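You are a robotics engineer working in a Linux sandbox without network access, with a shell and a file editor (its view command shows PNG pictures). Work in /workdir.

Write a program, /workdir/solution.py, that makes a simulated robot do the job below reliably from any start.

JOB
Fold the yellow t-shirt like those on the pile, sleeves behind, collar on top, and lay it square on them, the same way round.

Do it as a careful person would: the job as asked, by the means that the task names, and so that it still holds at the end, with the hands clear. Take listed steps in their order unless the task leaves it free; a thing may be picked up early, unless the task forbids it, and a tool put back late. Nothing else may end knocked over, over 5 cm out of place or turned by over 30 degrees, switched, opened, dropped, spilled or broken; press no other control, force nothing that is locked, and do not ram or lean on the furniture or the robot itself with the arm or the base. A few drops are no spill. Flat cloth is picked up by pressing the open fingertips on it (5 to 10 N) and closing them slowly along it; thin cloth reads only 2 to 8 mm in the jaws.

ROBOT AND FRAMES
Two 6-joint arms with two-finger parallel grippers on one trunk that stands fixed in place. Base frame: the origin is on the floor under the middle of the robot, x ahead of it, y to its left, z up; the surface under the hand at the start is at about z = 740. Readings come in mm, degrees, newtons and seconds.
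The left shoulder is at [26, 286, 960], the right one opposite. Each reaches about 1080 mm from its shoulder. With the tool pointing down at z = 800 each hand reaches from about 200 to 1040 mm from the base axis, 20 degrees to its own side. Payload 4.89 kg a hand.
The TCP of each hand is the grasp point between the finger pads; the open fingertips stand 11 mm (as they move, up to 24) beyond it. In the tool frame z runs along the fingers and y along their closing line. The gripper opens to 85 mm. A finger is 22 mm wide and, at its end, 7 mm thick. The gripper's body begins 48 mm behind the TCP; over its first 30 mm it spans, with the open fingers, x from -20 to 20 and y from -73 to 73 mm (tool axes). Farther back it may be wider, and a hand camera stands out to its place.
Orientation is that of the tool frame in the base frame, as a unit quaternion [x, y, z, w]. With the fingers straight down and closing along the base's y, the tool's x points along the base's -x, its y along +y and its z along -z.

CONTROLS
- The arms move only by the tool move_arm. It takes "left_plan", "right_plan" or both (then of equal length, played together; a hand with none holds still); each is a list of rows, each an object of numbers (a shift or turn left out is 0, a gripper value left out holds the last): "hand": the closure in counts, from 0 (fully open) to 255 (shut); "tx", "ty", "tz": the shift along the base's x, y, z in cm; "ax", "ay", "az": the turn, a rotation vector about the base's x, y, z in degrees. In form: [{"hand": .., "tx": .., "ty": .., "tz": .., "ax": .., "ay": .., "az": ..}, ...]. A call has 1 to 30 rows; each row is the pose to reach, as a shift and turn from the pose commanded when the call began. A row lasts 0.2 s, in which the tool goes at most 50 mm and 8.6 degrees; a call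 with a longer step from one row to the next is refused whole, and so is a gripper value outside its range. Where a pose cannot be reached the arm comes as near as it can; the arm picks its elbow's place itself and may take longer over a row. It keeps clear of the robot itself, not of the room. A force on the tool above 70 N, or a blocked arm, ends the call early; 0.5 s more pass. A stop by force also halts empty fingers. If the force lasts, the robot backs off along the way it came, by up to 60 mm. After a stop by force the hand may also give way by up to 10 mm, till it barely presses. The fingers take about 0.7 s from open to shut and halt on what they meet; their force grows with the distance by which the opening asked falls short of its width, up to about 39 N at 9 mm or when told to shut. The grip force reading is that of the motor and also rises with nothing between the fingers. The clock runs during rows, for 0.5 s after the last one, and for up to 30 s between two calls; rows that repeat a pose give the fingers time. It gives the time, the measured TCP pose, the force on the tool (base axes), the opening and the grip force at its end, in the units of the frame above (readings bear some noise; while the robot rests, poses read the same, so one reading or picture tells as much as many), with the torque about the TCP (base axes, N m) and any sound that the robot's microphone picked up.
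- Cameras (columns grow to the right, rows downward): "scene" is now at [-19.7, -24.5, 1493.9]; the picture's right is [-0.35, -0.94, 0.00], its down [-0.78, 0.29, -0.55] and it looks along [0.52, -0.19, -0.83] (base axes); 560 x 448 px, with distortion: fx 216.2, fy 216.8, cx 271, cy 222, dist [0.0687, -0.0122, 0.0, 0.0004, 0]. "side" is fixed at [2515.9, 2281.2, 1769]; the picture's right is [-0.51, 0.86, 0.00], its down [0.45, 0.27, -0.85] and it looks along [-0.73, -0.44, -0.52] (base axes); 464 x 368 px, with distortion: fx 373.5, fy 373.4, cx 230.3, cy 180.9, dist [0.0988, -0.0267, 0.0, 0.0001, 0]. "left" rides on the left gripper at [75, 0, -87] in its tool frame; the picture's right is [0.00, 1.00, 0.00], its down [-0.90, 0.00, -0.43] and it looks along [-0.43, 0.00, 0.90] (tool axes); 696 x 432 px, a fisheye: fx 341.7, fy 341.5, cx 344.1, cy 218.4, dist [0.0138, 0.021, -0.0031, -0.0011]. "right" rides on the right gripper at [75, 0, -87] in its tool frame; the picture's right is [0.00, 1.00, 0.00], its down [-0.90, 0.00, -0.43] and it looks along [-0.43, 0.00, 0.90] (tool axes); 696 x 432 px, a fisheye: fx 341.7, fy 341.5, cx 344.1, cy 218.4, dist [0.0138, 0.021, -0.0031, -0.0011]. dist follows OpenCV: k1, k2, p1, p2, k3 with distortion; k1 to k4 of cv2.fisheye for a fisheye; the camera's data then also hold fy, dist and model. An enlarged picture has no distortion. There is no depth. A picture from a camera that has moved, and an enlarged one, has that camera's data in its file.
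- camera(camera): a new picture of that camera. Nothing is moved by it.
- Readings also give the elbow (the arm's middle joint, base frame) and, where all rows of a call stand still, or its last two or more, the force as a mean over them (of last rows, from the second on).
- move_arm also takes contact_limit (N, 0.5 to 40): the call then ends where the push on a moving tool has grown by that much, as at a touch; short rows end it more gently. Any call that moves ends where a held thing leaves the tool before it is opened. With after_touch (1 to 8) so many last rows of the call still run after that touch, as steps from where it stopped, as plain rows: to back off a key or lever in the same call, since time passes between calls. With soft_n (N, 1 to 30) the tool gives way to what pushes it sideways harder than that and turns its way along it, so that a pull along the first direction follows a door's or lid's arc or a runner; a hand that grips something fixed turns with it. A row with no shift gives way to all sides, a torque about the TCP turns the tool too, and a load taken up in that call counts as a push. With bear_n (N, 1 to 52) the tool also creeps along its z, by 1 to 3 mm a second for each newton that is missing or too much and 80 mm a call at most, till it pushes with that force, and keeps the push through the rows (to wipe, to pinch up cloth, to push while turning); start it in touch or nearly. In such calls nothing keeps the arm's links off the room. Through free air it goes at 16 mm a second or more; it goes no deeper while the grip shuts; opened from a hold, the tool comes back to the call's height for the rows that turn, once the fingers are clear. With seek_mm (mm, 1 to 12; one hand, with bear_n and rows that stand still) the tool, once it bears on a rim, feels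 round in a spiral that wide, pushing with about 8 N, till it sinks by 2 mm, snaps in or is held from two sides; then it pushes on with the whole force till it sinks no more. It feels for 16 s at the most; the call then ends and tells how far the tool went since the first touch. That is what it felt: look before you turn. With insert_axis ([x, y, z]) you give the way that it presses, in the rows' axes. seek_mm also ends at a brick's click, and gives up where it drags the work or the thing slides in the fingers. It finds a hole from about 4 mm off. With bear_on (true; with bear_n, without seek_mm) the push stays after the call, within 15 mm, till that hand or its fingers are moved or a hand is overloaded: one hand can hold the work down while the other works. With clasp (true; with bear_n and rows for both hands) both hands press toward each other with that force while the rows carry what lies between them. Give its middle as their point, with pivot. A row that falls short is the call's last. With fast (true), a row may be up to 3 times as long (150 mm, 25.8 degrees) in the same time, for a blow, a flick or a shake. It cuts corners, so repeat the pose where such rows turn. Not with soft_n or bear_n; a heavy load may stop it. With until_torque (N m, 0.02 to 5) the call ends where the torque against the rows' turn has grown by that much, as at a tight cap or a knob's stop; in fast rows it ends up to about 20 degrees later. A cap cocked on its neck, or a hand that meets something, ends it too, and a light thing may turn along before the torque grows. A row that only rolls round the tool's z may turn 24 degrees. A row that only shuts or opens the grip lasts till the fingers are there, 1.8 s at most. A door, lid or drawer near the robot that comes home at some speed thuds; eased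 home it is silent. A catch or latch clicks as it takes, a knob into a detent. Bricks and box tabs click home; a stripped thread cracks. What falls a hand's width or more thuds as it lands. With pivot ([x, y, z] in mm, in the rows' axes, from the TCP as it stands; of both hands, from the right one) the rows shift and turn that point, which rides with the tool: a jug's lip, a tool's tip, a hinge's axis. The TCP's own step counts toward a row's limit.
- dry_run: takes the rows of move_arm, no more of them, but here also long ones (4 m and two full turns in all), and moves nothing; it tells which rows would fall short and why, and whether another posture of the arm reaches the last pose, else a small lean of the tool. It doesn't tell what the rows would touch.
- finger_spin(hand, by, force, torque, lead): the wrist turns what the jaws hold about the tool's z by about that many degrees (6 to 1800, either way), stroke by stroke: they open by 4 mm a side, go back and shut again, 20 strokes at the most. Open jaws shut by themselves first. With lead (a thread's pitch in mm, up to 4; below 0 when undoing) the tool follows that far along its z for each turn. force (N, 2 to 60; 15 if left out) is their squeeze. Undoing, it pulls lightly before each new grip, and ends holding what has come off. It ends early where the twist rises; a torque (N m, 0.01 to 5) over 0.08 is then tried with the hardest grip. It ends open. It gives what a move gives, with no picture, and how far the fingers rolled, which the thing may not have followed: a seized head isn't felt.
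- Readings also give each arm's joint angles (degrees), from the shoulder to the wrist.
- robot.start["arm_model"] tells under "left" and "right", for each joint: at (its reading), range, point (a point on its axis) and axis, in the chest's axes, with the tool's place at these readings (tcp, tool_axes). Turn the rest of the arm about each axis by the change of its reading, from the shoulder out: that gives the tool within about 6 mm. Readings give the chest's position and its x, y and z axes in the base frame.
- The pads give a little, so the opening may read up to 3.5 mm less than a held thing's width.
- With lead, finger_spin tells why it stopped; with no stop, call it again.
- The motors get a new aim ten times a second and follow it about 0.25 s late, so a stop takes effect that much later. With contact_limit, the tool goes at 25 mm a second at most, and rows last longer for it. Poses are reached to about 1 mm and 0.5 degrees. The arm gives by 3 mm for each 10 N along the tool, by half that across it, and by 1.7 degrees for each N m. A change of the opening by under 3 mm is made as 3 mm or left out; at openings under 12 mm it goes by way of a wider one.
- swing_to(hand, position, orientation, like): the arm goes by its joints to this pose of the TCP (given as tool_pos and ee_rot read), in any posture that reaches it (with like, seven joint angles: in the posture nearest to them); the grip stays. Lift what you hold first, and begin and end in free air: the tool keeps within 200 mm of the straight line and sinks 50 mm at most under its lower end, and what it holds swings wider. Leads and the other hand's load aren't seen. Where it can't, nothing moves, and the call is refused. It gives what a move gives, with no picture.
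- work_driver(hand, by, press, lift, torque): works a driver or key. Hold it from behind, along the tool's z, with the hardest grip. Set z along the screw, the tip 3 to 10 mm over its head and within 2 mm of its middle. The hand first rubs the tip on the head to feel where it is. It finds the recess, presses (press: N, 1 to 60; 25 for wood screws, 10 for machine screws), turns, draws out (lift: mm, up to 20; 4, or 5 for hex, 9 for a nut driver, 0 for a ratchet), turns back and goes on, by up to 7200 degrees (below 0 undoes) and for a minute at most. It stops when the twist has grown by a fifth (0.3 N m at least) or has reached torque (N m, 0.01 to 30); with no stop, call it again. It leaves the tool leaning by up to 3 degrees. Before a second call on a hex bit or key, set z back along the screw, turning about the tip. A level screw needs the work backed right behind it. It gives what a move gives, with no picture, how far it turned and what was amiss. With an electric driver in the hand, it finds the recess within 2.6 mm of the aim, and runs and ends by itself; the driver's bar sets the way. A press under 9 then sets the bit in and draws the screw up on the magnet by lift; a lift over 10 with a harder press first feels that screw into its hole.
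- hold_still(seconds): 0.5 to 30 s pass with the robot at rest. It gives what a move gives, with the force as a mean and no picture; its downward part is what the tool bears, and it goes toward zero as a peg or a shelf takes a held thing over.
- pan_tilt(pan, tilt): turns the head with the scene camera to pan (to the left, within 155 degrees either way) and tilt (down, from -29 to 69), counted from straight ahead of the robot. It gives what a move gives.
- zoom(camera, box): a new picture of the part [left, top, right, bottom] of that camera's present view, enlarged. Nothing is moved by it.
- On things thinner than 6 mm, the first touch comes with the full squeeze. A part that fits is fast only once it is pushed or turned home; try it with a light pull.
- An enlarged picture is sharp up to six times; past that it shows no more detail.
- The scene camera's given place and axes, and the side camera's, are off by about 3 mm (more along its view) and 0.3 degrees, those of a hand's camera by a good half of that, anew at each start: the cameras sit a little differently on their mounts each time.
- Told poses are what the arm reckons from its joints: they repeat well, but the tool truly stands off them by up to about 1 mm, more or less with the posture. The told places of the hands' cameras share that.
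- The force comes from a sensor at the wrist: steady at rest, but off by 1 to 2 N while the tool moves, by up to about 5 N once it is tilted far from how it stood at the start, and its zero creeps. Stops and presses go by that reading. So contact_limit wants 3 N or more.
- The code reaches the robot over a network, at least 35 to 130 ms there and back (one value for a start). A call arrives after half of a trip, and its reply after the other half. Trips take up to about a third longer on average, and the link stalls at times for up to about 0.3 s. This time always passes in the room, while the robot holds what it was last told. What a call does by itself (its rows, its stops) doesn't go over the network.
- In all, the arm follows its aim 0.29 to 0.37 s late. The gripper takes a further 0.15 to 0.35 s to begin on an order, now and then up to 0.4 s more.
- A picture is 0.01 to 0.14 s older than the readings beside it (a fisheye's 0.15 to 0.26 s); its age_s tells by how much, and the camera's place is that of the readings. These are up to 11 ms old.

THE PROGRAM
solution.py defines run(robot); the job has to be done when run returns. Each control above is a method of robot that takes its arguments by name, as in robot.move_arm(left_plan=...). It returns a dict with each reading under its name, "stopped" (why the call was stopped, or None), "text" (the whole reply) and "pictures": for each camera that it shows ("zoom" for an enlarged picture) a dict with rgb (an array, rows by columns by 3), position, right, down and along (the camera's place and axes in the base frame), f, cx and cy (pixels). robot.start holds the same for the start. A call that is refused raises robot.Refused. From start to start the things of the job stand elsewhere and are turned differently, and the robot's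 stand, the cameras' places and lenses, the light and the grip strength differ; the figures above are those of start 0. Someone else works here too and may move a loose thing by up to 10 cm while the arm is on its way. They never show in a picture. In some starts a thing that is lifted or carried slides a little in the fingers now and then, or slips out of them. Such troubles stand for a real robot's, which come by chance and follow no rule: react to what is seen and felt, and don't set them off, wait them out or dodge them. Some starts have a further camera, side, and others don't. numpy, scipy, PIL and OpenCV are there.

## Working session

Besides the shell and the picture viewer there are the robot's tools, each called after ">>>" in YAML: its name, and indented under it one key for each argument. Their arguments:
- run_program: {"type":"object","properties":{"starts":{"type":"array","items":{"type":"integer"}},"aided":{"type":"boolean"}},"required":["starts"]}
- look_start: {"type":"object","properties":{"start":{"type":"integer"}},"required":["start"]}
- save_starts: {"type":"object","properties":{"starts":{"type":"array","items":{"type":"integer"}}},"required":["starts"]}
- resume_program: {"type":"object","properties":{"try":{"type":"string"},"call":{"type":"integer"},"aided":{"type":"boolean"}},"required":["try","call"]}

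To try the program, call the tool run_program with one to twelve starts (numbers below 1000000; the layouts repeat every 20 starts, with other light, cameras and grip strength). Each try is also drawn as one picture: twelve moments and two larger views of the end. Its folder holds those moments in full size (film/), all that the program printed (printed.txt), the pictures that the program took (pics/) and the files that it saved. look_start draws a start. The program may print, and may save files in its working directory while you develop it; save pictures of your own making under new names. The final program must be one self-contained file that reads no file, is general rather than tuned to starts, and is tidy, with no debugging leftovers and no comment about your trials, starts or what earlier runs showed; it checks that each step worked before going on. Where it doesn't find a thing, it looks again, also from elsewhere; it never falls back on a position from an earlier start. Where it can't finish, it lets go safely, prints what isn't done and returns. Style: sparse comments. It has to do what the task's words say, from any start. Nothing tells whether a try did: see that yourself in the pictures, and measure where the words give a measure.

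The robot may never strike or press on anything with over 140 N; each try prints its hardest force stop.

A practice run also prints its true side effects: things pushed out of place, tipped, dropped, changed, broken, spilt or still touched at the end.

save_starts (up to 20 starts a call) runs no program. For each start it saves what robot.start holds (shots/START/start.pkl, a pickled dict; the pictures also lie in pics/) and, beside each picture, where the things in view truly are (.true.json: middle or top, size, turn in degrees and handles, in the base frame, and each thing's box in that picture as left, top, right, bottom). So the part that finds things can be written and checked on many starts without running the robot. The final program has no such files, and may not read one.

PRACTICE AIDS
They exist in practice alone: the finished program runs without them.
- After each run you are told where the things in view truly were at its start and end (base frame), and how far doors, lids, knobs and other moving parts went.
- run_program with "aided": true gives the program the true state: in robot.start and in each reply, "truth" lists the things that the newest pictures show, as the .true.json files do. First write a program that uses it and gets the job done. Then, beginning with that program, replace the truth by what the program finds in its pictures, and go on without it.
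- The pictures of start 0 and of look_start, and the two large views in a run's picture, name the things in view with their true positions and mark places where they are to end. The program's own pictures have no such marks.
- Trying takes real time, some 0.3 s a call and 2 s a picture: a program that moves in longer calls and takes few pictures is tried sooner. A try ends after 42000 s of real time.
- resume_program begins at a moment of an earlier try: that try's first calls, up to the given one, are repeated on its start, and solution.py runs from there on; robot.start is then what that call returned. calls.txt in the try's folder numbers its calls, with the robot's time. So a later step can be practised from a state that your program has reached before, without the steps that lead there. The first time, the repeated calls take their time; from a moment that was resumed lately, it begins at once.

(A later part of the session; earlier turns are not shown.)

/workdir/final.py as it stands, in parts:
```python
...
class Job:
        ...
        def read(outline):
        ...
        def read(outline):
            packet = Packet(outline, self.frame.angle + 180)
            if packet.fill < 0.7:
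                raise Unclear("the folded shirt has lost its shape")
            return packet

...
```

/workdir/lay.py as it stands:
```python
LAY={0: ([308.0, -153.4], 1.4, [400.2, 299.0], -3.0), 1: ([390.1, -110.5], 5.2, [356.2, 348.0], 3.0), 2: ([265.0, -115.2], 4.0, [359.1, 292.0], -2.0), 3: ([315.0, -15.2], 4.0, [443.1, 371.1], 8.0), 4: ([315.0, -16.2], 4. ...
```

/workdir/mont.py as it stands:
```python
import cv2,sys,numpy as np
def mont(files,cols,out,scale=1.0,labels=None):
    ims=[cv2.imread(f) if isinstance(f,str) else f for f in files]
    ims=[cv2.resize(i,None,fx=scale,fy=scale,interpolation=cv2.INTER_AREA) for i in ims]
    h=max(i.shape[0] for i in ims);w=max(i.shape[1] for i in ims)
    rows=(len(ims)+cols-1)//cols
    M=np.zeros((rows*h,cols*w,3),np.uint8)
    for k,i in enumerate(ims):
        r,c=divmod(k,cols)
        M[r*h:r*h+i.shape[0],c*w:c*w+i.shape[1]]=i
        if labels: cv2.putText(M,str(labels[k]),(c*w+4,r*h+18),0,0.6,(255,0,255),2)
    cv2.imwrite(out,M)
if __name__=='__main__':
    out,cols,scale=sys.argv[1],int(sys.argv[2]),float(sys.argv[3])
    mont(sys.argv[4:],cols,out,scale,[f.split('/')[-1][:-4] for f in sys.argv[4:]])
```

View /workdir/v/a.png

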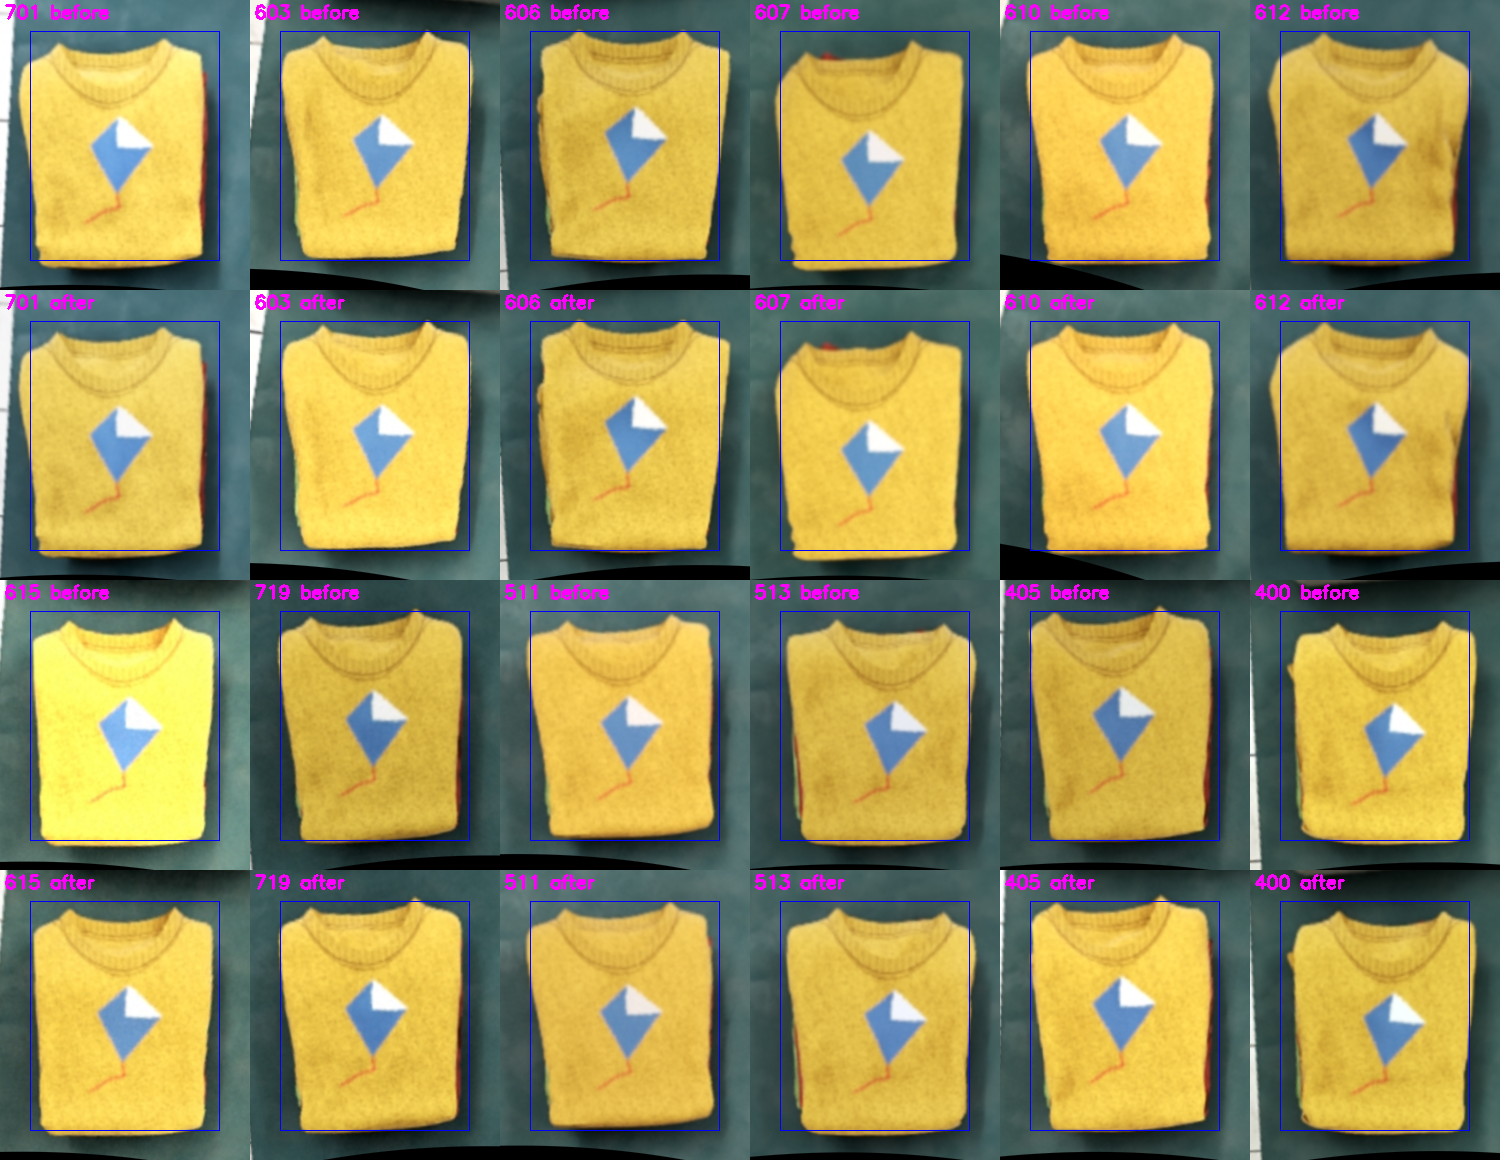

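```bash
cd /workdir && wc -l final.py && cat final.py | sed -n 1,330p
```

```text
923 final.py
"""Folds a t-shirt that lies back up and lays it, collar up, on the pile beside it.

Both sides are folded in, then the hem is folded up to the collar. The packet is taken
by the corners of that fold, laid down toward the robot, which turns it over, and patted flat.
"""
import cv2
import numpy as np
from scipy.spatial import cKDTree
from scipy.spatial.transform import Rotation as Rot

HANDS = ("left", "right")
SIDE = {"left": 1, "right": -1}
TABLE = 740.0
FIELD = ((120, -700), (1050, 750))
TIP = 24.0  # fingertips beyond the TCP, jaws nearly shut
Z = np.array([0.0, 0.0, 1.0])
DOWN = Rot.from_quat([0, 1, 0, 0])
VIEWS = ((0, 330), (0, 560), (25, 560), (-25, 560))  # head pan, parked hands' distance aside

CUFF_PLACE = 0.56  # along the cuff, from its outer corner
CUFF_LEAN = 53
CUFF_YAW = 10
CUFF_PULL = 14
CUFF_HEIGHT = 17
STROKE_HEIGHTS = 18, 25
SIDE_SLACK = 0.65
SIDE_INSET = 4
CROSS_INSET = 2
HEM_TAPER = 8
CORNER_INSET = 22
HEM_BITE = 32
FOLD_BITE = 26  # short of the sleeves, which would hold one layer askew
TOW_HEIGHT, TOW_SLACK = 85, 22
FULL_GRIP = 5, 8  # opening and force with every ply of the packet in the jaws
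TAIL_DRAG = -10
PATS = ((45, 0), (10, 0), (-25, 0), (-60, 0), (30, 38), (30, -38),
        (-20, -40), (-20, 40), (-60, 35), (-60, -35))  # from the packet's middle


class Trouble(Exception):
    """The job can't go on."""


class Missed(Trouble):
    """The step may be tried again after a new look."""


class Unclear(Missed):
    """A picture doesn't show what was looked for."""


class Stopped(Trouble):
    """A move ended early."""


class Short(Stopped):
    """An arm couldn't follow its path."""


# ---------------------------------------------------------------- geometry

def unit(v):
    return np.asarray(v, float) / np.linalg.norm(v)


def turn(axis, degrees):
    return Rot.from_rotvec(unit(axis) * degrees, degrees=True)


def upright(closing, like):
    """Fingers down, closing along `closing`, the tool's y on the side of `like`."""
    y = unit(closing) * np.sign(np.dot(closing, like))
    return Rot.from_matrix(np.column_stack([np.cross(y, -Z), y, -Z]))


def pose(tip, rot, width):
    return np.asarray(tip, float) - rot.apply([0, 0, TIP]), rot, width


class Frame:
    """Axes on the table: u at `angle` from the base's x, v to the left of it."""

    def __init__(self, origin, angle):
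        self.origin = np.array([origin[0], origin[1], TABLE])
        self.angle = (angle + 180) % 360 - 180
        self.u = turn(Z, angle).apply([1, 0, 0])
        self.v = np.cross(Z, self.u)

    def at(self, u, v, height=0.0):
        return self.origin + u * self.u + v * self.v + height * Z

    def moved(self, u, v, angle=0.0):
        return Frame(self.at(u, v), self.angle + angle)

    def local(self, points):
        return (np.asarray(points)[..., :2] - self.origin[:2]) @ np.array([self.u[:2], self.v[:2]]).T

    def world(self, uv):
        return self.origin[:2] + np.asarray(uv) @ np.array([self.u[:2], self.v[:2]])


# ---------------------------------------------------------------- pictures

def project(pic, points):
    d = np.asarray(points, float) - pic["position"]
    x, y, z = d @ pic["right"], d @ pic["down"], d @ pic["along"]
    k = pic.get("dist")
    if pic.get("model") == "fisheye":
        r = np.hypot(x, y) + 1e-9
        t = np.arctan2(r, z)
        g = t * (1 + k[0] * t**2 + k[1] * t**4 + k[2] * t**6 + k[3] * t**8) / r
        a, b, seen = x * g, y * g, t < 1.05
    else:
        a, b = x / np.maximum(z, 1), y / np.maximum(z, 1)
        r2 = a * a + b * b
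        seen = (z > 1) & (r2 < 3.2)
        if k is not None and len(k) == 5:
            g = 1 + k[0] * r2 + k[1] * r2**2 + k[4] * r2**3
            a, b = (a * g + 2 * k[2] * a * b + k[3] * (r2 + 2 * a * a),
                    b * g + 2 * k[3] * a * b + k[2] * (r2 + 2 * b * b))
    return (np.where(seen, pic["cx"] + pic["f"] * a, -1e4),
            np.where(seen, pic["cy"] + pic.get("fy", pic["f"]) * b, -1e4))


def sample(pic, points):
    col, row = project(pic, points)
    smooth = cv2.GaussianBlur(np.ascontiguousarray(pic["rgb"]), (0, 0), 0.7)
    return cv2.remap(smooth, col.astype(np.float32), row.astype(np.float32), cv2.INTER_LINEAR)


def coloured(rgb, colour):
    r, g, b = cv2.split(rgb.astype(np.float32))
    hue = (g - b) / np.maximum(r - b, 1)
    if colour == "yellow":
        return (r > 45) & (b < 0.62 * r) & (hue > 0.42) & (g < 1.06 * r)
    return (r > 45) & (b < 0.68 * r) & (hue < 0.35) & (g < 0.68 * r)


class Plan:
    """A picture redrawn as seen from above on the level z, at 1 mm a pixel."""

    def __init__(self, pic, z, low, high):
        self.low = np.floor(low[:2])
        x, y = np.meshgrid(np.arange(self.low[0], high[0]), np.arange(self.low[1], high[1]))
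        self.rgb = sample(pic, np.stack([x, y, np.full_like(x, z)], -1))

    def cells(self, points):
        cell = np.rint(points[..., :2] - self.low).astype(int)
        return cell[..., 1], cell[..., 0]

    def outline(self, colour):
        mask = cv2.morphologyEx(coloured(self.rgb, colour).astype(np.uint8), cv2.MORPH_OPEN, np.ones((3, 3)))
        mask = cv2.morphologyEx(mask, cv2.MORPH_CLOSE, np.ones((5, 5)))
        found = cv2.findContours(mask, cv2.RETR_EXTERNAL, cv2.CHAIN_APPROX_NONE)[0]
        best = max(found, key=cv2.contourArea, default=None)
        if best is None or cv2.contourArea(best) < 12000:
            raise Unclear(f"no {colour} shirt in view")
        return best[:, 0] + self.low

    def strays(self, colour, outline, margin):
        """The area by which the cloth that lay within the outline now goes more than `margin` beyond it."""
        known = np.zeros(self.rgb.shape[:2], np.uint8)
        corners = [np.rint(outline - self.low).astype(np.int32)]
        cv2.fillPoly(known, corners, 1)
        cv2.polylines(known, corners, True, 1, 2 * margin)
        known = known > 0
        cloth = coloured(self.rgb, colour) & (self.rgb[..., 0] > 110)
        if not np.any(cloth & known):
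            return 0
        paleness = self.rgb[..., 2] / (self.rgb[..., 0] + 1.0)
        cloth &= paleness < np.median(paleness[cloth & known]) + 0.13
        parts = cv2.connectedComponents(cv2.morphologyEx(cloth.astype(np.uint8), cv2.MORPH_OPEN, np.ones((7, 7))))[1]
        return int(np.sum(np.isin(parts, parts[known & (parts > 0)]) & ~known))


# ---------------------------------------------------------------- shapes

def centroid(outline):
    m = cv2.moments(outline.astype(np.float32))
    return np.array([m["m10"], m["m01"]]) / m["m00"]


def fit_line(along, across):
    """across = slope * along + offset, with stray points left out."""
    if len(along) < 30:
        raise Unclear("an edge is too short")
    keep = np.ones(len(along), bool)
    for _ in range(4):
        line = np.polyfit(along[keep], across[keep], 1)
        miss = np.abs(across - np.polyval(line, along))
        keep = miss < max(1.5, 2.5 * np.median(miss))
    return line


def register(model, outline, frame):
    """Moves `frame` so that its points `model` lie on the outline; also gives the share that fits."""
    tree = cKDTree(outline)
    for reach in np.geomspace(80, 5, 40):
        dist, near = tree.query(frame.world(model))
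        use = dist <= max(reach, np.percentile(dist, 40))
        a, b = model[use], outline[near[use]]
        h = (a - a.mean(0)).T @ (b - b.mean(0))
        angle = np.degrees(np.arctan2(h[0, 1] - h[1, 0], h[0, 0] + h[1, 1]))
        frame = Frame(b.mean(0) - Frame((0, 0), angle).world(a.mean(0)), angle)
    return frame, np.mean(tree.query(frame.world(model))[0] < 6)


class Shirt:
    """The shirt lying open: u runs from the collar's tips to the hem."""

    def __init__(self, outline):
        middle, tree = centroid(outline), cKDTree(outline)

        def lopsided(angle):
            f = Frame(middle, angle)
            return np.mean(tree.query(f.world(f.local(outline[::4]) * [1, -1]))[0])

        angle = min(np.arange(-90, 90, 2.0), key=lopsided)
        angle = min(angle + np.arange(-2, 2, 0.1), key=lopsided)
        if lopsided(angle) > 4:
            raise Unclear("the shirt doesn't show whole and flat")
        uv = Frame(middle, angle).local(outline)
        if uv[np.argmax(np.abs(uv[:, 1])), 0] > 0:
            angle, uv = angle + 180, -uv
        self.frame = Frame(middle, angle).moved(uv[:, 0].min(), 0)
        self.outline = outline
        self.edge = uv = self.frame.local(outline)
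        u, v = uv[:, 0], np.abs(uv[:, 1])
        self.length = np.percentile(u, 90)
        self.half = np.median(v[(u > 0.6 * self.length) & (u < 0.9 * self.length)])
        corners = []
        for side in (1, -1):
            sleeve = uv[side * uv[:, 1] > self.half + 15] * [1, side]
            if len(sleeve) < 20:
                raise Unclear("the sleeves aren't spread out")
            corners.append([sleeve[np.argmax(sleeve @ [-0.25, 1])], sleeve[np.argmax(sleeve @ [1, 0.25])]])
        self.cuff = np.mean(corners, 0)


class Packet:
    """Folded cloth: u runs along its middle, from its straight end to the collar."""

    def __init__(self, outline, angle=None):
        middle, (a, b), slant = cv2.minAreaRect(outline.astype(np.float32))
        if angle is None:
            angle = slant if a > b else slant + 90
            if Frame(middle, angle).local(centroid(outline))[0] > 0:
                angle += 180
        f = Frame(middle, angle)
        for _ in range(3):
            u, v = f.local(outline).T
            mid = (u > u.min() + 0.12 * np.ptp(u)) & (u < u.min() + 0.83 * np.ptp(u))
            left, right = (fit_line(u[k], v[k]) for k in (mid & (v > v.mean()), mid & (v < v.mean())))
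            slope, offset = (left + right) / 2
            start = np.median(u[(np.abs(v - offset) < 55) & (u < u.mean())])
            f = f.moved(start, offset + slope * start, np.degrees(np.arctan(slope)))
        self.frame, self.outline = f, outline
        self.length = f.local(outline)[:, 0].max()
        self.width = np.polyval(left - right, self.length / 2)
        self.fill = cv2.contourArea(outline.astype(np.float32)) / (a * b)

    @property
    def middle(self):
        return self.frame.at(self.length / 2, 0)

    def ledge(self):
        """How far a lower layer shows beside the top one, as a step in the outline's sides."""
        u, v = self.frame.local(self.outline).T
        places = np.arange(0.4 * self.length, self.length - 42, 2)
        sides = np.array([[np.max(side * v[np.abs(u - x) < 2]) for x in places] for side in (1, -1)])
        return np.max(sides[:, :-6] - sides[:, 6:])


# ---------------------------------------------------------------- arms

def counts(width):
    return int(round(np.clip(255 * (1 - width / 85), 0, 255)))


def row_to(goal, position, rot):
    p, r, width = goal
    step = np.r_[(p - position) / 10, (r * rot.inv()).as_rotvec(degrees=True)]
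    row = dict(zip(("tx", "ty", "tz", "ax", "ay", "az"), step.round(3).tolist()))
    return row if width is None else dict(row, hand=counts(width))


class Arms:
    """Plays paths of (TCP position, orientation, opening) and keeps the last readings."""

    def __init__(self, robot):
        self.robot = robot
        self.state = robot.start
        self.settled = False

    def note(self, reply):
        if "left_tool_pos" in reply:
            self.state = reply
        return reply

    def pos(self, hand):
        return np.array(self.state[hand + "_tool_pos"], float)

    def rot(self, hand):
        return Rot.from_quat(self.state[hand + "_ee_rot"])

    def holding(self, width=0, force=0):
        return [h for h in HANDS
                if max(width, 0.8) < self.state[h + "_grip_width"] < 20 and self.state[h + "_gripper_force"] >= force]

    def plans(self, paths):
        return {h + "_plan": [row_to(goal, self.pos(h), self.rot(h)) for goal in path] for h, path in paths.items()}

    def divide(self, paths, step):
        at = {h: (self.pos(h), self.rot(h)) for h in paths}
        fine = {h: [] for h in paths}
        for goals in zip(*paths.values()):
            goal = dict(zip(paths, goals))
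            shift = {h: goal[h][0] - at[h][0] for h in paths}
            spin = {h: (goal[h][1] * at[h][1].inv()).as_rotvec(degrees=True) for h in paths}
            n = int(np.ceil(max(max(np.linalg.norm(shift[h]) / step, np.linalg.norm(spin[h]) / 8.2, 1)
                                for h in paths)))
            for h in paths:
                fine[h] += [(at[h][0] + shift[h] * t, Rot.from_rotvec(spin[h] * t, degrees=True) * at[h][1],
                             goal[h][2]) for t in np.arange(1, n + 1) / n]
            at = goal
        return fine

    def reaches(self, paths):
        return "every row is in reach" in self.robot.dry_run(**self.plans(paths))["text"]
```

```bash
cd /workdir && sed -n 330,900p final.py
```

```text
    def hand_for(self, path, hands):
        return next((h for h in hands if self.reaches({h: path})), None)

    def play(self, paths, step=46):
        fine = self.divide(paths, step)
        for i in range(0, max(map(len, fine.values())), 30):
            part = {h: path[i:i + 30] for h, path in fine.items()}
            reply = self.note(self.robot.move_arm(**self.plans(part)))
            self.settled = False
            if reply["stopped"]:
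                raise Stopped(reply["stopped"])
            short = max(np.linalg.norm(self.pos(h) - path[-1][0]) for h, path in part.items())
            if short > 15:
                raise Short(f"a move ended {short:.0f} mm short")

    def row_reached(self, paths):
        return min(int(np.argmin([np.linalg.norm(p[0] - self.pos(h)) for p in path])) for h, path in paths.items())

    def travel(self, paths):
        """Goes through free air; where the arms would meet, one goes before the other."""
        if len(paths) > 1 and not self.reaches(paths):
            first = next((h for h in paths if self.reaches({h: paths[h]})), None)
            if first:
                self.play({first: paths[first]})
                paths = {h: path for h, path in paths.items() if h != first}
        self.play(paths)

    def settle(self):
        """Pictures are older than their readings, so the arms must have been at rest for a while."""
        if not self.settled:
            self.note(self.robot.hold_still(seconds=0.5))
            self.settled = True

    def haul(self, paths, step=46):
        """Plays paths with cloth in the jaws. Gives the row at which a hand lost it, else None."""
        before = self.holding()
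        try:
            self.play(paths, step)
        except Stopped:
            if self.holding() == before:
                raise
        return None if self.holding() == before else self.row_reached(paths)

    def haul_on(self, paths, step=46):
        """The same, but goes on to the end with whatever is still held."""
        while (row := self.haul(paths, step)) is not None:
            paths = {h: path[row:] for h, path in paths.items()}

    def bear(self, rows, force=7):
        self.note(self.robot.move_arm(**{h + "_plan": r for h, r in rows.items()}, bear_n=force))

    def park(self, aside=VIEWS[0][1]):
        places = {h: np.array([600.0, SIDE[h] * aside, 1010.0]) for h in HANDS}
        if paths := {h: [(p, DOWN, None)] for h, p in places.items() if np.linalg.norm(self.pos(h) - p) > 5}:
            self.travel(paths)


# ---------------------------------------------------------------- eyes

class Eyes:
    def __init__(self, robot, arms):
        self.robot, self.arms = robot, arms
        self.pan = self.close = None
        self.head_error = np.zeros(3)

    def corrected(self, pic):
        return dict(pic, position=pic["position"] + self.head_error)

    def head(self):
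        return self.corrected(self.arms.note(self.robot.camera(camera="scene"))["pictures"]["scene"])

    def hand(self, hand):
        """The hand camera's picture, with the fingers' part blacked out."""
        self.arms.settle()
        pic = dict(self.arms.note(self.robot.camera(camera=hand))["pictures"][hand])
        pic["rgb"] = pic["rgb"].copy()
        pic["rgb"][int(pic["cy"]) + 28:] = 0
        return pic

    def from_above(self, point):
        self.arms.play({"left": [(np.array([point[0] + 15, point[1], TABLE + 345]), DOWN, 85)]})
        return self.hand("left")

    def outline(self, colour, z):
        wide = self.head()
        rough = Plan(wide, z, *FIELD).outline(colour)
        low, high = rough.min(0) - 35, rough.max(0) + 35
        col, row = project(wide, [[x, y, z] for x in (low[0], high[0]) for y in (low[1], high[1])])
        rows, cols = wide["rgb"].shape[:2]
        box = np.clip([col.min(), row.min(), col.max(), row.max()], 0, [cols, rows, cols, rows])
        self.close = self.corrected(self.robot.zoom(camera="scene", box=[int(b) for b in box])["pictures"]["zoom"])
        return Plan(self.close, z, low, high).outline(colour)

    def find(self, colour, height, read):
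        """Looks in one way after another, till `read` makes sense of the outline."""
        for pan, aside in VIEWS:
            self.arms.park(aside)
            if pan != self.pan:
                self.arms.note(self.robot.pan_tilt(pan=pan, tilt=52))
                self.pan = pan
            try:
                return read(self.outline(colour, TABLE + height))
            except Unclear as reason:
                last = reason
        raise last

    def calibrate(self, shirt):
        """Corrects the head camera's place by a hand camera's view of the same outline."""
        f, outline = shirt.frame, shirt.outline
        hand = "left" if f.origin[1] > -20 else "right"
        self.arms.play({hand: [(f.at(125, 0, 400), upright(f.v, [0, 1, 0]), None)]})
        plan = Plan(self.hand(hand), TABLE + 3, outline.min(0) - 130, outline.max(0) + 130)
        seen = plan.outline("yellow")
        blind = cv2.dilate((plan.rgb.max(2) == 0).astype(np.uint8), np.ones((15, 15)))
        seen = seen[blind[plan.cells(seen)] == 0]
        scale, shift, tree = 1.0, np.zeros(2), cKDTree(outline)
        for _ in range(80):
            miss, near = tree.query((seen - shift) / scale)
            a, b = outline[near] - outline[near].mean(0), seen - seen.mean(0)
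            scale = np.sum(a * b) / np.sum(a * a)
            shift = seen.mean(0) - scale * outline[near].mean(0)
        eye = self.head()["position"]
        error = np.r_[eye[:2] * scale + shift, TABLE + (eye[2] - TABLE) * scale] - eye
        if np.linalg.norm(error) > 30 or np.median(miss) > 3:
            raise Missed("the head's and the hand's view of the shirt don't agree")
        self.head_error += error

    def pile(self):
        """The pile's top shirt and the height of its top, from two views of the left hand."""
        middle = self.find("red", 30, centroid)
        views = [self.from_above(middle + [0, side]) for side in (70, -70)]

        def outlines(z):
            return [Plan(pic, z, middle - 230, middle + 230).outline("red") for pic in views]

        levels = TABLE + np.array([20, 50])
        apart = [np.subtract(*map(centroid, outlines(z)))[1] for z in levels]
        z = levels[0] - apart[0] * np.ptp(levels) / (apart[1] - apart[0])
        if not TABLE + 5 < z < TABLE + 120:
            raise Missed("the two views of the pile don't agree")
        other, pile = map(Packet, outlines(z))
        if pile.fill < 0.8 or np.abs(pile.frame.local(other.frame.origin)).max() > 10:
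            raise Missed("the pile doesn't show whole")
        return pile, z + 7 - TABLE

    def edge_offset(self, hand, grip):
        """How far the cloth's edge under the hand lies beyond where it was expected."""
        plan = Plan(self.hand(hand), TABLE + grip.thick, grip.edge - 70, grip.edge + 70)
        cloth = coloured(plan.rgb, "yellow")
        toward_camera = grip.rot.apply([1, 0, 0])
        steps = np.arange(-25, 26)
        found = []
        for aside in range(-6, 13, 2):
            on = cloth[plan.cells(grip.edge + aside * toward_camera + np.outer(steps, grip.normal))]
            if on[:4].all() and not on[-4:].any():
                found.append(steps[on].max())
        if len(found) < 5:
            raise Missed("the cloth's edge isn't under the hand")
        return np.median(found)


def hanging_skew(pic, frame, height):
    """The angle in degrees by which the packet, held at `height` over `frame`, hangs to the left."""
    v, drop = np.meshgrid(np.arange(-150.0, 151), [120.0, 135, 150])
    cloth = coloured(sample(pic, frame.at(12, v[..., None], height - drop[..., None])), "yellow")
    middles = [(v[0, on].min() + v[0, on].max()) / 2 for on in cloth if on.sum() > 120]
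    return np.degrees(np.clip(np.median(middles), -14, 14) / 135) if middles else 0.0


# ---------------------------------------------------------------- grips and paths

class Grip:
    """A pinch at an edge: one finger `bite` inside it, the other on the table beside it."""

    def __init__(self, edge, normal, rot, bite=28, thick=2, step=0):
        self.edge, self.normal, self.rot = np.array(edge, float), unit(normal), rot
        self.bite, self.thick, self.step = bite, thick, step

    @property
    def width(self):
        return self.bite + 12.5

    @property
    def held(self):
        return self.edge - self.bite * self.normal

    def at(self, width, height):
        """The inner finger over its place; the hand leans to keep the outer one `step` lower."""
        lean = turn(np.cross(Z, self.normal), np.degrees(np.arcsin(self.step / (max(width, 12) + 7))))
        low_corner = 11 * abs(self.rot.apply([1, 0, 0])[2])
        middle = self.held + lean.apply(self.normal) * max(width, 4) / 2
        return pose(middle + Z * (height + self.thick + low_corner), lean * self.rot, width)

    def above(self, height):
        return self.at(self.width, height)

    def closing_rows(self):
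        """Shuts slowly, with the inner finger kept where it is."""
        widths = [*np.linspace(self.width, 13, 5)[1:], 0, 0, 0]
        return [row_to(self.at(width, 0), *self.above(0)[:2]) for width in widths]


def corner_rot(frame, hand):
    """For two hands side by side: closing along u, wrists and cameras leaning apart."""
    return turn(frame.u, -SIDE[hand] * 10) * upright(frame.u, SIDE[hand] * frame.u)


def fold_path(grip, line, out, rows, slack, height, pull=0, lean=0, yaw=0, roll=0):
    """Carries the pinched cloth in a low arch over a line, to its mirror image."""
    reach = (grip.held - line) @ out
    foot = grip.held - reach * out
    path = []
    for t in np.arange(1, rows + 1) / rows:
        s = 1 - 2 * t
        rise = reach * (np.hypot(1, slack) - np.hypot(s, slack)) + height * min(1, 4 * t)
        rot = turn(out, roll * t) * turn(Z, yaw * t) * grip.rot
        rot = turn(np.cross(out, Z), lean * max(0, (t - 0.3) / 0.7)) * rot
        path.append(pose(foot + out * (reach * s + pull * t) + Z * rise, rot, 0))
    return path


def way_out(p, rot, away):
    """Opens with the lower finger kept still, waits for the fingers and draws back from under the cloth."""
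    y, back = rot.apply([0, 1, 0]), rot.apply([0, 0, -1])
    p = p + 14 * y * y[2]
    flat = away * (8 + 28 * max(0, back @ away))
    steps = [(0, 1, 28)] * 5 + [(0.3, 3, 28), (0.65, 9, 28), (1, 22, 28), (1, 60, 45), (1, 100, 55)]
    return [(p + flat * s + Z * z, rot, width) for s, z, width in steps]


# ---------------------------------------------------------------- the job

class Job:
    def __init__(self, robot):
        self.arms = Arms(robot)
        self.eyes = Eyes(robot, self.arms)
        self.pile, self.pile_height = None, 0
        self.shirt = self.frame = None
        self.to_do = ["folding the sides in", "folding the shirt across", "laying it square on the pile"]

    def work(self):
        self.attempt(self.survey)
        self.attempt(self.measure_pile)
        side = self.attempt(self.fold_first_side)
        first_line = self.attempt(self.check_side, side, -side)
        self.smooth_sleeve(side, STROKE_HEIGHTS[0])
        self.attempt(self.fold_second_side, -side, first_line)
        self.attempt(self.check_side, -side, 0)
        self.smooth_sleeve(-side, STROKE_HEIGHTS[1])
        self.to_do.pop(0)
        self.attempt(self.fold_across)
        self.to_do.pop(0)
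        self.attempt(self.stack)
        self.arms.park()
        self.pat_flat()
        self.check_result()
        self.to_do.pop(0)
        self.arms.park()

    def attempt(self, step, *args):
        for tries_left in (3, 2, 1, 0):
            try:
                return step(*args)
            except Missed as reason:
                if not tries_left:
                    raise
                print(f"Trying again: {reason}.")
                self.let_go()

    def let_go(self):
        """Sets down what is held, opens the hands and parks them."""
        arms = self.arms
        if held := arms.holding():
            drop = min(arms.pos(h)[2] for h in held) - (TABLE + self.pile_height + 50)
            if drop > 0:
                arms.play({h: [(arms.pos(h) - drop * Z, arms.rot(h), 0)] for h in held}, 30)
        if low := [h for h in HANDS if arms.pos(h)[2] < TABLE + 160]:
            steps = ((8, None), (8, 45), (8, 45), (110, 55))
            arms.play({h: [(arms.pos(h) + z * Z, arms.rot(h), w) for z, w in steps] for h in low})
        arms.park()

    # looking

    def survey(self):
        self.eyes.calibrate(self.eyes.find("yellow", 3, Shirt))

    def measure_pile(self):
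        self.pile, self.pile_height = self.eyes.pile()

    @property
    def side_line(self):
        return self.pile.width / 2 - SIDE_INSET

    def locate(self, open_side):
        """Finds the partly folded shirt by its collar, its hem and the side still open, if any."""
        edge = self.shirt.edge
        model = edge[(np.abs(edge[:, 1]) < 60) | (open_side * edge[:, 1] > 0)][::3]

        def read(outline):
            u, v = self.frame.local(outline).T
            collar = v[u < u.min() + 25]
            guesses = self.frame, self.frame.moved(u.min(), (collar.min() + collar.max()) / 2)
            frame, share = max((register(model, outline, f) for f in guesses), key=lambda fit: fit[1])
            if share < 0.45:
                raise Unclear("the shirt has lost its shape")
            self.frame = frame
            return outline

        return self.eyes.find("yellow", 3 if open_side else 5, read)

    def find_packet(self, height):
        def read(outline):
            packet = Packet(outline, self.frame.angle + 180)
            if packet.fill < 0.7:
                raise Unclear("the folded shirt has lost its shape")
            return packet

        packet = self.eyes.find("yellow", height, read)
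        self.frame = packet.frame.moved(packet.length, 0, 180)
        return packet

    # handling cloth

    def pinch(self, grips, outline, wanted=(0, 0)):
        """Pinches again, and deeper, where the jaws are empty or read less than is wanted."""
        arms = self.arms
        arms.travel({h: [g.above(100), g.above(58)] for h, g in grips.items()})
        if Plan(self.eyes.head(), TABLE + 5, *FIELD).strays("yellow", outline, 14) > 1200:
            raise Missed("the shirt has been moved")
        for least in (wanted, wanted, (0, 0)):
            for h, g in grips.items():
                g.edge += self.eyes.edge_offset(h, g) * g.normal
            arms.play({h: [g.above(z) for z in (35, 12, 2)] for h, g in grips.items()})
            arms.bear({h: [{"tz": 0.0}] * 3 for h in grips})
            arms.bear({h: g.closing_rows() for h, g in grips.items()})
            grips = {h: g for h, g in grips.items() if h not in arms.holding(*least)}
            if not grips:
                return
            for g in grips.values():
                g.bite += 4
            arms.play({h: [*[(arms.pos(h) + 5 * Z, arms.rot(h), 30)] * 4, g.above(58), g.above(58)]
                       for h, g in grips.items()})
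        raise Missed("the fingers didn't catch the cloth")

    def in_reach(self, paths, away):
        """Whether the paths can be followed, with room to spare for letting go at their end."""
        return self.arms.reaches({h: p + way_out(*p[-1][:2], 1.5 * away)[-3::2] for h, p in paths.items()})

    def carry(self, options, away, undo_rows=0):
        """Follows the first paths that are in reach, or from where they end short the next, and lets go."""
        row = 0
        for paths in options:
            rest = {h: p[row:] for h, p in paths.items()}
            if self.in_reach(rest, away):
                try:
                    self.haul_or_undo(rest, undo_rows - row)
                except Short:
                    row = self.arms.row_reached(paths)
                else:
                    return self.release(paths, away)
        raise Trouble("a move with the cloth is out of the arms' reach")

    def release(self, hands, away):
        arms = self.arms
        back, up = ({h: way_out(arms.pos(h), arms.rot(h), d) for h in hands} for d in (away, 0 * away))
        arms.play(back if arms.reaches(back) else up)

    def haul_or_undo(self, paths, rows):
        """Where a hand loses the cloth within the first `rows` rows, the other lays it back."""
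        row = self.arms.haul(paths)
        if row is None:
            return
        if row < rows:
            self.arms.haul_on({h: p[row::-1] for h, p in paths.items()})
            raise Missed("the cloth slipped from the fingers")
        self.arms.haul_on({h: p[row:] for h, p in paths.items()})

    # the sides

    def side_grips(self, f, side):
        shirt = self.shirt
        hem_hand, cuff_hand = HANDS[::side]
        cuff = shirt.cuff[1] - shirt.cuff[0]
        u, v = shirt.cuff[0] + CUFF_PLACE * cuff
        normal = cuff[0] * side * f.v - cuff[1] * f.u
        return {hem_hand: Grip(f.at(shirt.length - 30, side * shirt.half), side * f.v, upright(f.v, f.v)),
                cuff_hand: Grip(f.at(u, side * v), normal, upright(normal, f.v))}

    def room_needed(self, side):
        """How far the shirt has to go toward the other side for both hands to get at this one."""
        for shift in range(0, 165, 15):
            grips = self.side_grips(self.frame.moved(0, side * (12 - shift)), side)
            gap = min(np.linalg.norm(self.pile.outline - g.edge[:2], axis=1).min() for g in grips.values())
            if gap > 42 and self.arms.reaches({h: [g.above(100), g.above(0)] for h, g in grips.items()}):
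                break
        return shift

    def fold_first_side(self):
        self.shirt = self.eyes.find("yellow", 3, Shirt)
        self.frame = self.shirt.frame
        if abs(self.frame.angle) > 50 or abs(self.pile.frame.angle) > 50:
            raise Trouble("the shirt or the pile lies the wrong way round for these arms")
        room = {side: self.room_needed(side) for side in (-1, 1)}
        side = -1 if room[-1] == 0 else 1
        tow = room[-side] + 10 if room[-side] else 0
        self.fold_side(side, self.shirt.outline, self.side_line, CUFF_HEIGHT, tow)
        return side

    def fold_second_side(self, side, first_line):
        outline = self.locate(side)
        line = self.side_line + np.clip((first_line - self.side_line) / 2, -5, 8)
        self.fold_side(side, outline, line, CUFF_HEIGHT + 4)

    def fold_side(self, side, outline, line, height, tow=0):
        """Folds the side and its sleeve in; before that it may tow the whole shirt by them."""
        hem_hand, cuff_hand = HANDS[::side]
        out = side * self.frame.v
        grips = self.side_grips(self.frame, side)
        self.pinch(grips, outline)
        if tow:
            steps = ((-4, 25), (-TOW_SLACK, TOW_HEIGHT), (tow - TOW_SLACK, TOW_HEIGHT))
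            self.arms.haul_on({h: [pose(g.held + out * s + Z * z, g.rot, 0) for s, z in steps]
                               for h, g in grips.items()}, 24)
            self.frame = self.frame.moved(0, side * tow)
            for g in grips.values():
                g.edge += out * tow
        line, begin = self.frame.at(0, side * line), 3 if tow else 0
        options = ({hem_hand: fold_path(grips[hem_hand], line, out, 14, SIDE_SLACK, 13, -HEM_TAPER,
                                        roll=-side * roll)[begin:],
                    cuff_hand: fold_path(grips[cuff_hand], line, out, 14, SIDE_SLACK, height, CUFF_PULL,
                                         CUFF_LEAN * share, side * CUFF_YAW)[begin:]}
                   for share in (1, 0.75, 0.5, 0) for roll in (0, 15, 30))
        self.carry(options, -out)

    def check_side(self, side, open_side):
        """Gives the place of the side's fold; a part that stayed outside is folded in first."""
        outline = self.locate(open_side)
        f = self.frame
        u, v = (f.local(outline) * [1, side]).T
        if v.max() < self.side_line + 38:
            return np.median(v[(v > 0) & (u > 0.2 * u.max()) & (u < 0.9 * u.max())])
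        place = np.clip(u[np.argmax(v)], 45, u.max() - 28)
        out = side * f.v
        grip = Grip(f.at(place, side * v[np.abs(u - place) < 3].max()), out, upright(f.v, f.v))
        hand = self.arms.hand_for([grip.above(100), grip.above(0)], HANDS[::side])
        if hand is None:
            raise Trouble("a part that sticks out is out of reach")
        self.pinch({hand: grip}, outline)
        line = f.at(0, side * self.side_line)
        options = ({hand: fold_path(grip, line, out, 12, SIDE_SLACK, CUFF_HEIGHT, lean=lean)} for lean in (30, 0))
        self.carry(options, -out)
        raise Missed("a part of the side stayed outside")

    def smooth_sleeve(self, side, height):
        """Where the folded sleeve shows deep shadows, strokes it toward the cuff's outer corner."""
        f, aside = self.frame, side * (self.side_line - 30)
        outer, inner = self.shirt.cuff[:, 0]
        u, v = np.meshgrid(outer + np.arange(46), side * np.arange(-28, 8))
        green = sample(self.eyes.close, f.at(u[..., None], v[..., None], height - 7))[..., 1]
        dark, usual, bright = np.percentile(cv2.GaussianBlur(green, (0, 0), 1.5), [2, 50, 98])
        if bright - dark < 0.3 * usual:
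            return
        start, end = f.at(inner - 50, aside, height), f.at(outer - 25, -aside, height)
        rot = upright(end - start, f.v)
        above = [pose(start + 100 * Z, rot, 0)]
        stroke = [pose(p, rot, 0) for p in (start, start, end, end + 100 * Z)]
        if hand := self.arms.hand_for(above + stroke, HANDS[::-side]):
            self.arms.play({hand: above})
            self.arms.play({hand: stroke}, 25)

    # the cross fold

    def corner_grips(self, packet, bite, thick):
        f, spread = self.frame, self.side_line - CORNER_INSET
        return {h: Grip(f.at(packet.length, SIDE[h] * spread), f.u, corner_rot(f, h), bite, thick, thick)
                for h in HANDS}

    def fold_across(self):
        strip = self.find_packet(5)
        if strip.length < self.pile.length + 50:
            return
        f = self.frame
        grips = self.corner_grips(strip, HEM_BITE, 4)
        self.pinch(grips, strip.outline)
        line = f.at(self.pile.length - CROSS_INSET, 0)
        options = ({h: fold_path(g, line, f.u, 20, 0.25, 20, 16, lean) for h, g in grips.items()}
                   for lean in (40, 28, 16, 0))
        self.carry(options, -f.u, 14)
        if self.find_packet(9).length > self.pile.length + 50:
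            raise Missed("the cross fold didn't stay")

    # onto the pile

    def both_hands(self, stations):
        """Paths that hold the packet's fold at each (frame, u, height, lean)."""
        spread = self.side_line - CORNER_INSET + 1
        return {h: [pose(f.at(u, SIDE[h] * spread, height), turn(f.v, -lean) * corner_rot(f, h), 0)
                    for f, u, height, lean in stations] for h in HANDS}

    def follow_pile(self, pic):
        """Takes up a move of the pile, as seen by the head while the hands are full."""
        pile = self.pile
        plan = Plan(pic, TABLE + self.pile_height - 8, pile.middle - 290, pile.middle + 290)
        if plan.strays("red", pile.outline, 18) < 900:
            return
        seen = plan.outline("red")
        model = pile.frame.local(pile.outline)
        guess = Frame(pile.frame.origin[:2] + centroid(seen) - centroid(pile.outline), pile.frame.angle)
        frame, share = register(model[::3], seen, guess)
        if share < 0.4:
            raise Unclear("the pile has been moved out of view")
        pile.frame, pile.outline = frame, frame.world(model)

    def stack(self):
        self.measure_pile()
        packet = self.find_packet(9)
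        f = self.frame
        self.pinch(self.corner_grips(packet, FOLD_BITE, 7), packet.outline, FULL_GRIP)

        hang = packet.length - FOLD_BITE
        clear = hang + self.pile_height + 35
        lift = [(f, hang * (1 - 0.8 * t), hang * t + 25 * min(1, 3 * t), 0) for t in np.arange(1, 9) / 8]
        lift = self.both_hands([(f, hang, 12, 0), *lift, (f, 0.2 * hang, clear, 0)])
        self.haul_or_undo(lift, 10)
        try:
            self.arms.settle()
            pic = self.eyes.head()
            self.follow_pile(pic)
            skew = hanging_skew(pic, f.moved(0.2 * hang, 0), clear)
            end = self.pile.frame.moved((self.pile.length - packet.length) / 2 + FOLD_BITE + 1, 0, -0.5 * skew)
            over, ways_down = self.way_to_pile(end, hang, clear)
        except Trouble:
            self.arms.haul_on({h: p[::-1] for h, p in lift.items()})
            raise
        self.arms.haul_on(over, 30)
        self.carry(ways_down, -end.u)

    def way_to_pile(self, end, hang, clear):
        """Brings the packet over the pile's far edge, and from there down toward the robot."""
        far, top = hang + TAIL_DRAG, self.pile_height
        for pitch in (55, 45, 35, 65, 25):
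            over = self.both_hands([(end, far - 50, clear, pitch), (end, far, hang + top + 15, pitch)])
            ways_down = [self.both_hands([(end, far * (1 - t), top + hang * (1 - t) + 22 * t,
                                           pitch + (lean - pitch) * t) for t in np.linspace(0, 1, 15)])
                         for lean in range(30, -31, -10)]
            if self.arms.reaches(over) and any(self.in_reach({h: over[h] + down[h] for h in HANDS}, -end.u)
                                               for down in ways_down):
                return over, ways_down
        raise Trouble("the pile is out of the arms' reach")

    def packet_on_pile(self):
        middle = self.pile.middle
        plan = Plan(self.eyes.from_above(middle), TABLE + self.pile_height + 16, middle - 230, middle + 230)
        return Packet(plan.outline("yellow"), self.pile.frame.angle)

    def pat_flat(self):
        """Presses straight down, since a stroke would drag the top layer along."""
        packet = self.packet_on_pile()
        if np.linalg.norm(packet.middle - self.pile.middle) > 40:
            raise Trouble("the shirt lies off the pile")
        f = packet.frame.moved(packet.length / 2, 0)
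        rot = upright(f.v, f.v)
        for u, v in PATS:
            high, near, low = (pose(f.at(u, v, self.pile_height + z), rot, 40) for z in (60, 32, 16))
            self.arms.play({"left": [high, high, near, low]})
            self.arms.bear({"left": [{"tz": 0.0}] * 6}, 5)
            self.arms.play({"left": [near, high]})

    def check_result(self):
        pile, packet = self.pile, self.packet_on_pile()
```

```bash
cd /workdir && sed -n 895,930p final.py; echo ------; cat m18.py; echo ------; cat m5.py
```

```text
            self.arms.play({"left": [high, high, near, low]})
            self.arms.bear({"left": [{"tz": 0.0}] * 6}, 5)
            self.arms.play({"left": [near, high]})

    def check_result(self):
        pile, packet = self.pile, self.packet_on_pile()
        ours, theirs = pile.frame.local(packet.outline), pile.frame.local(pile.outline)
        gaps = np.r_[theirs.min(0) - ours.min(0), ours.max(0) - theirs.max(0)]
        twist = packet.frame.angle - pile.frame.angle
        print(f"The shirt measures {packet.length:.0f} x {packet.width:.0f} mm, the pile {pile.length:.0f} x "
              f"{pile.width:.0f} mm; edges within {np.abs(gaps).max():.0f} mm, turned by {twist:.0f} degrees.")
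        if max(abs(packet.length - pile.length), abs(packet.width - pile.width)) > 25:
            raise Trouble("the shirt isn't the size of the others")
        if np.abs(gaps).max() > 25 or abs(twist) > 10:
            raise Trouble("the shirt lies off the pile's edges")
        if packet.ledge() > 15:
            raise Trouble(f"a layer sticks out by {packet.ledge():.0f} mm")


def run(robot):
    job = Job(robot)
    try:
        job.work()
    except (Trouble, robot.Refused) as reason:
        print(f"Stopped: {reason}. Not done: {', '.join(job.to_do) or 'parking the hands'}.")
        try:
            job.let_go()
        except (Trouble, robot.Refused) as reason:
            print(f"The hands couldn't be cleared: {reason}.")
------
import replay,sys
for n in sys.argv[2].split(','): replay.go(sys.argv[1],n,'final.py')
------
"""final top view with the true pile box, and the head's views after each fold"""
import sys,glob,json
from final import *
from mont import mont
from lay import LAY
def load(p):
    d=json.load(open(p)); d={k:(np.array(v) if k in('position','right','down','along') else v) for k,v in d.items()}
    d['rgb']=cv2.imread(p[:-5]+'.png')[...,::-1].copy(); return d
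def pics(run,s,cam): return [p for p in sorted(glob.glob(f'runs/{run}_start{s}/pics/*_{cam}.json')) if '/000_' not in p]
def ortho(pic,f,z,u0,u1,half):
    V,U=np.meshgrid(np.arange(half,-half,-1.),np.arange(u1,u0,-1.))
    return np.ascontiguousarray(sample(pic,f.at(U[...,None],V[...,None],z-740))[...,::-1])
if __name__=='__main__':
  run=sys.argv[1]; A=[];L=[]
  for s in sys.argv[2].split(','):
    f=Frame(*LAY[int(s)%20][2:]); im=ortho(load(pics(run,s,'left')[-1]),f,798,-30,260,125)
    cv2.rectangle(im,(125-95,260-229),(125+94,260),(255,0,0),1); A.append(im);L.append(s)
  mont(A,6,'v/a.png',1,L)
```

```bash
cd /workdir && cp final.py final_080.py && python3 - <<'E'
s=open('final.py').read()
s=s.replace('''PATS = ((45, 0), (10, 0), (-25, 0), (-60, 0), (30, 38), (30, -38),
        (-20, -40), (-20, 40), (-60, 35), (-60, -35))  # from the packet's middle''','''PATS = ((45, 0), (10, 0), (-25, 0), (-60, 0), (30, 38), (30, -38), (-20, -40), (-20, 40),
        (-60, 35), (-60, -35), (68, 56), (68, -56))  # from the packet's middle''')
s=s.replace('CUFF_PULL','CUFF_SHORT')
s=s.replace('height, pull=0, lean=0','height, short=0, lean=0').replace('reach * s + pull * t','reach * s + short * t')
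s=s.replace('"""Carries the pinched cloth in a low arch over a line, to its mirror image."""','"""Carries the pinched cloth in a low arch over a line, to `short` before its mirror image."""')
open('final.py','w').write(s)
E
diff final_080.py final.py; grep -n "pull" final.py; python3 -m pyflakes final.py 2>/dev/null; timeout 500 python3 m18.py 072 713 2>&1 | tail -5; cp final.py solution.py; cp final.py final_081.py; md5sum final.py solution.py
```

```text
23c23
< CUFF_PULL = 14
---
> CUFF_SHORT = 14
36,37c36,37
< PATS = ((45, 0), (10, 0), (-25, 0), (-60, 0), (30, 38), (30, -38),
<         (-20, -40), (-20, 40), (-60, 35), (-60, -35))  # from the packet's middle
---
> PATS = ((45, 0), (10, 0), (-25, 0), (-60, 0), (30, 38), (30, -38), (-20, -40), (-20, 40),
>         (-60, 35), (-60, -35), (68, 56), (68, -56))  # from the packet's middle
538,539c538,539
< def fold_path(grip, line, out, rows, slack, height, pull=0, lean=0, yaw=0, roll=0):
<     """Carries the pinched cloth in a low arch over a line, to its mirror image."""
---
> def fold_path(grip, line, out, rows, slack, height, short=0, lean=0, yaw=0, roll=0):
>     """Carries the pinched cloth in a low arch over a line, to `short` before its mirror image."""
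548c548
<         path.append(pose(foot + out * (reach * s + pull * t) + Z * rise, rot, 0))
---
>         path.append(pose(foot + out * (reach * s + short * t) + Z * rise, rot, 0))
760c760
<                     cuff_hand: fold_path(grips[cuff_hand], line, out, 14, SIDE_SLACK, height, CUFF_PULL,
---
>                     cuff_hand: fold_path(grips[cuff_hand], line, out, 14, SIDE_SLACK, height, CUFF_SHORT,
713 {off: [-4,2,-2,3,-8,-5,-9,-5],pile: (-3,-2,1.1,39),side: [80,84],pk: (229,167,0.93),skew: (-1.7),mid: [-3,4,8],w: [163,175,178],v: (-86,104),u: (-8,226)} 
fa53fc9c81df25494a743ab6d3780d19  final.py
fa53fc9c81df25494a743ab6d3780d19  solution.py
```

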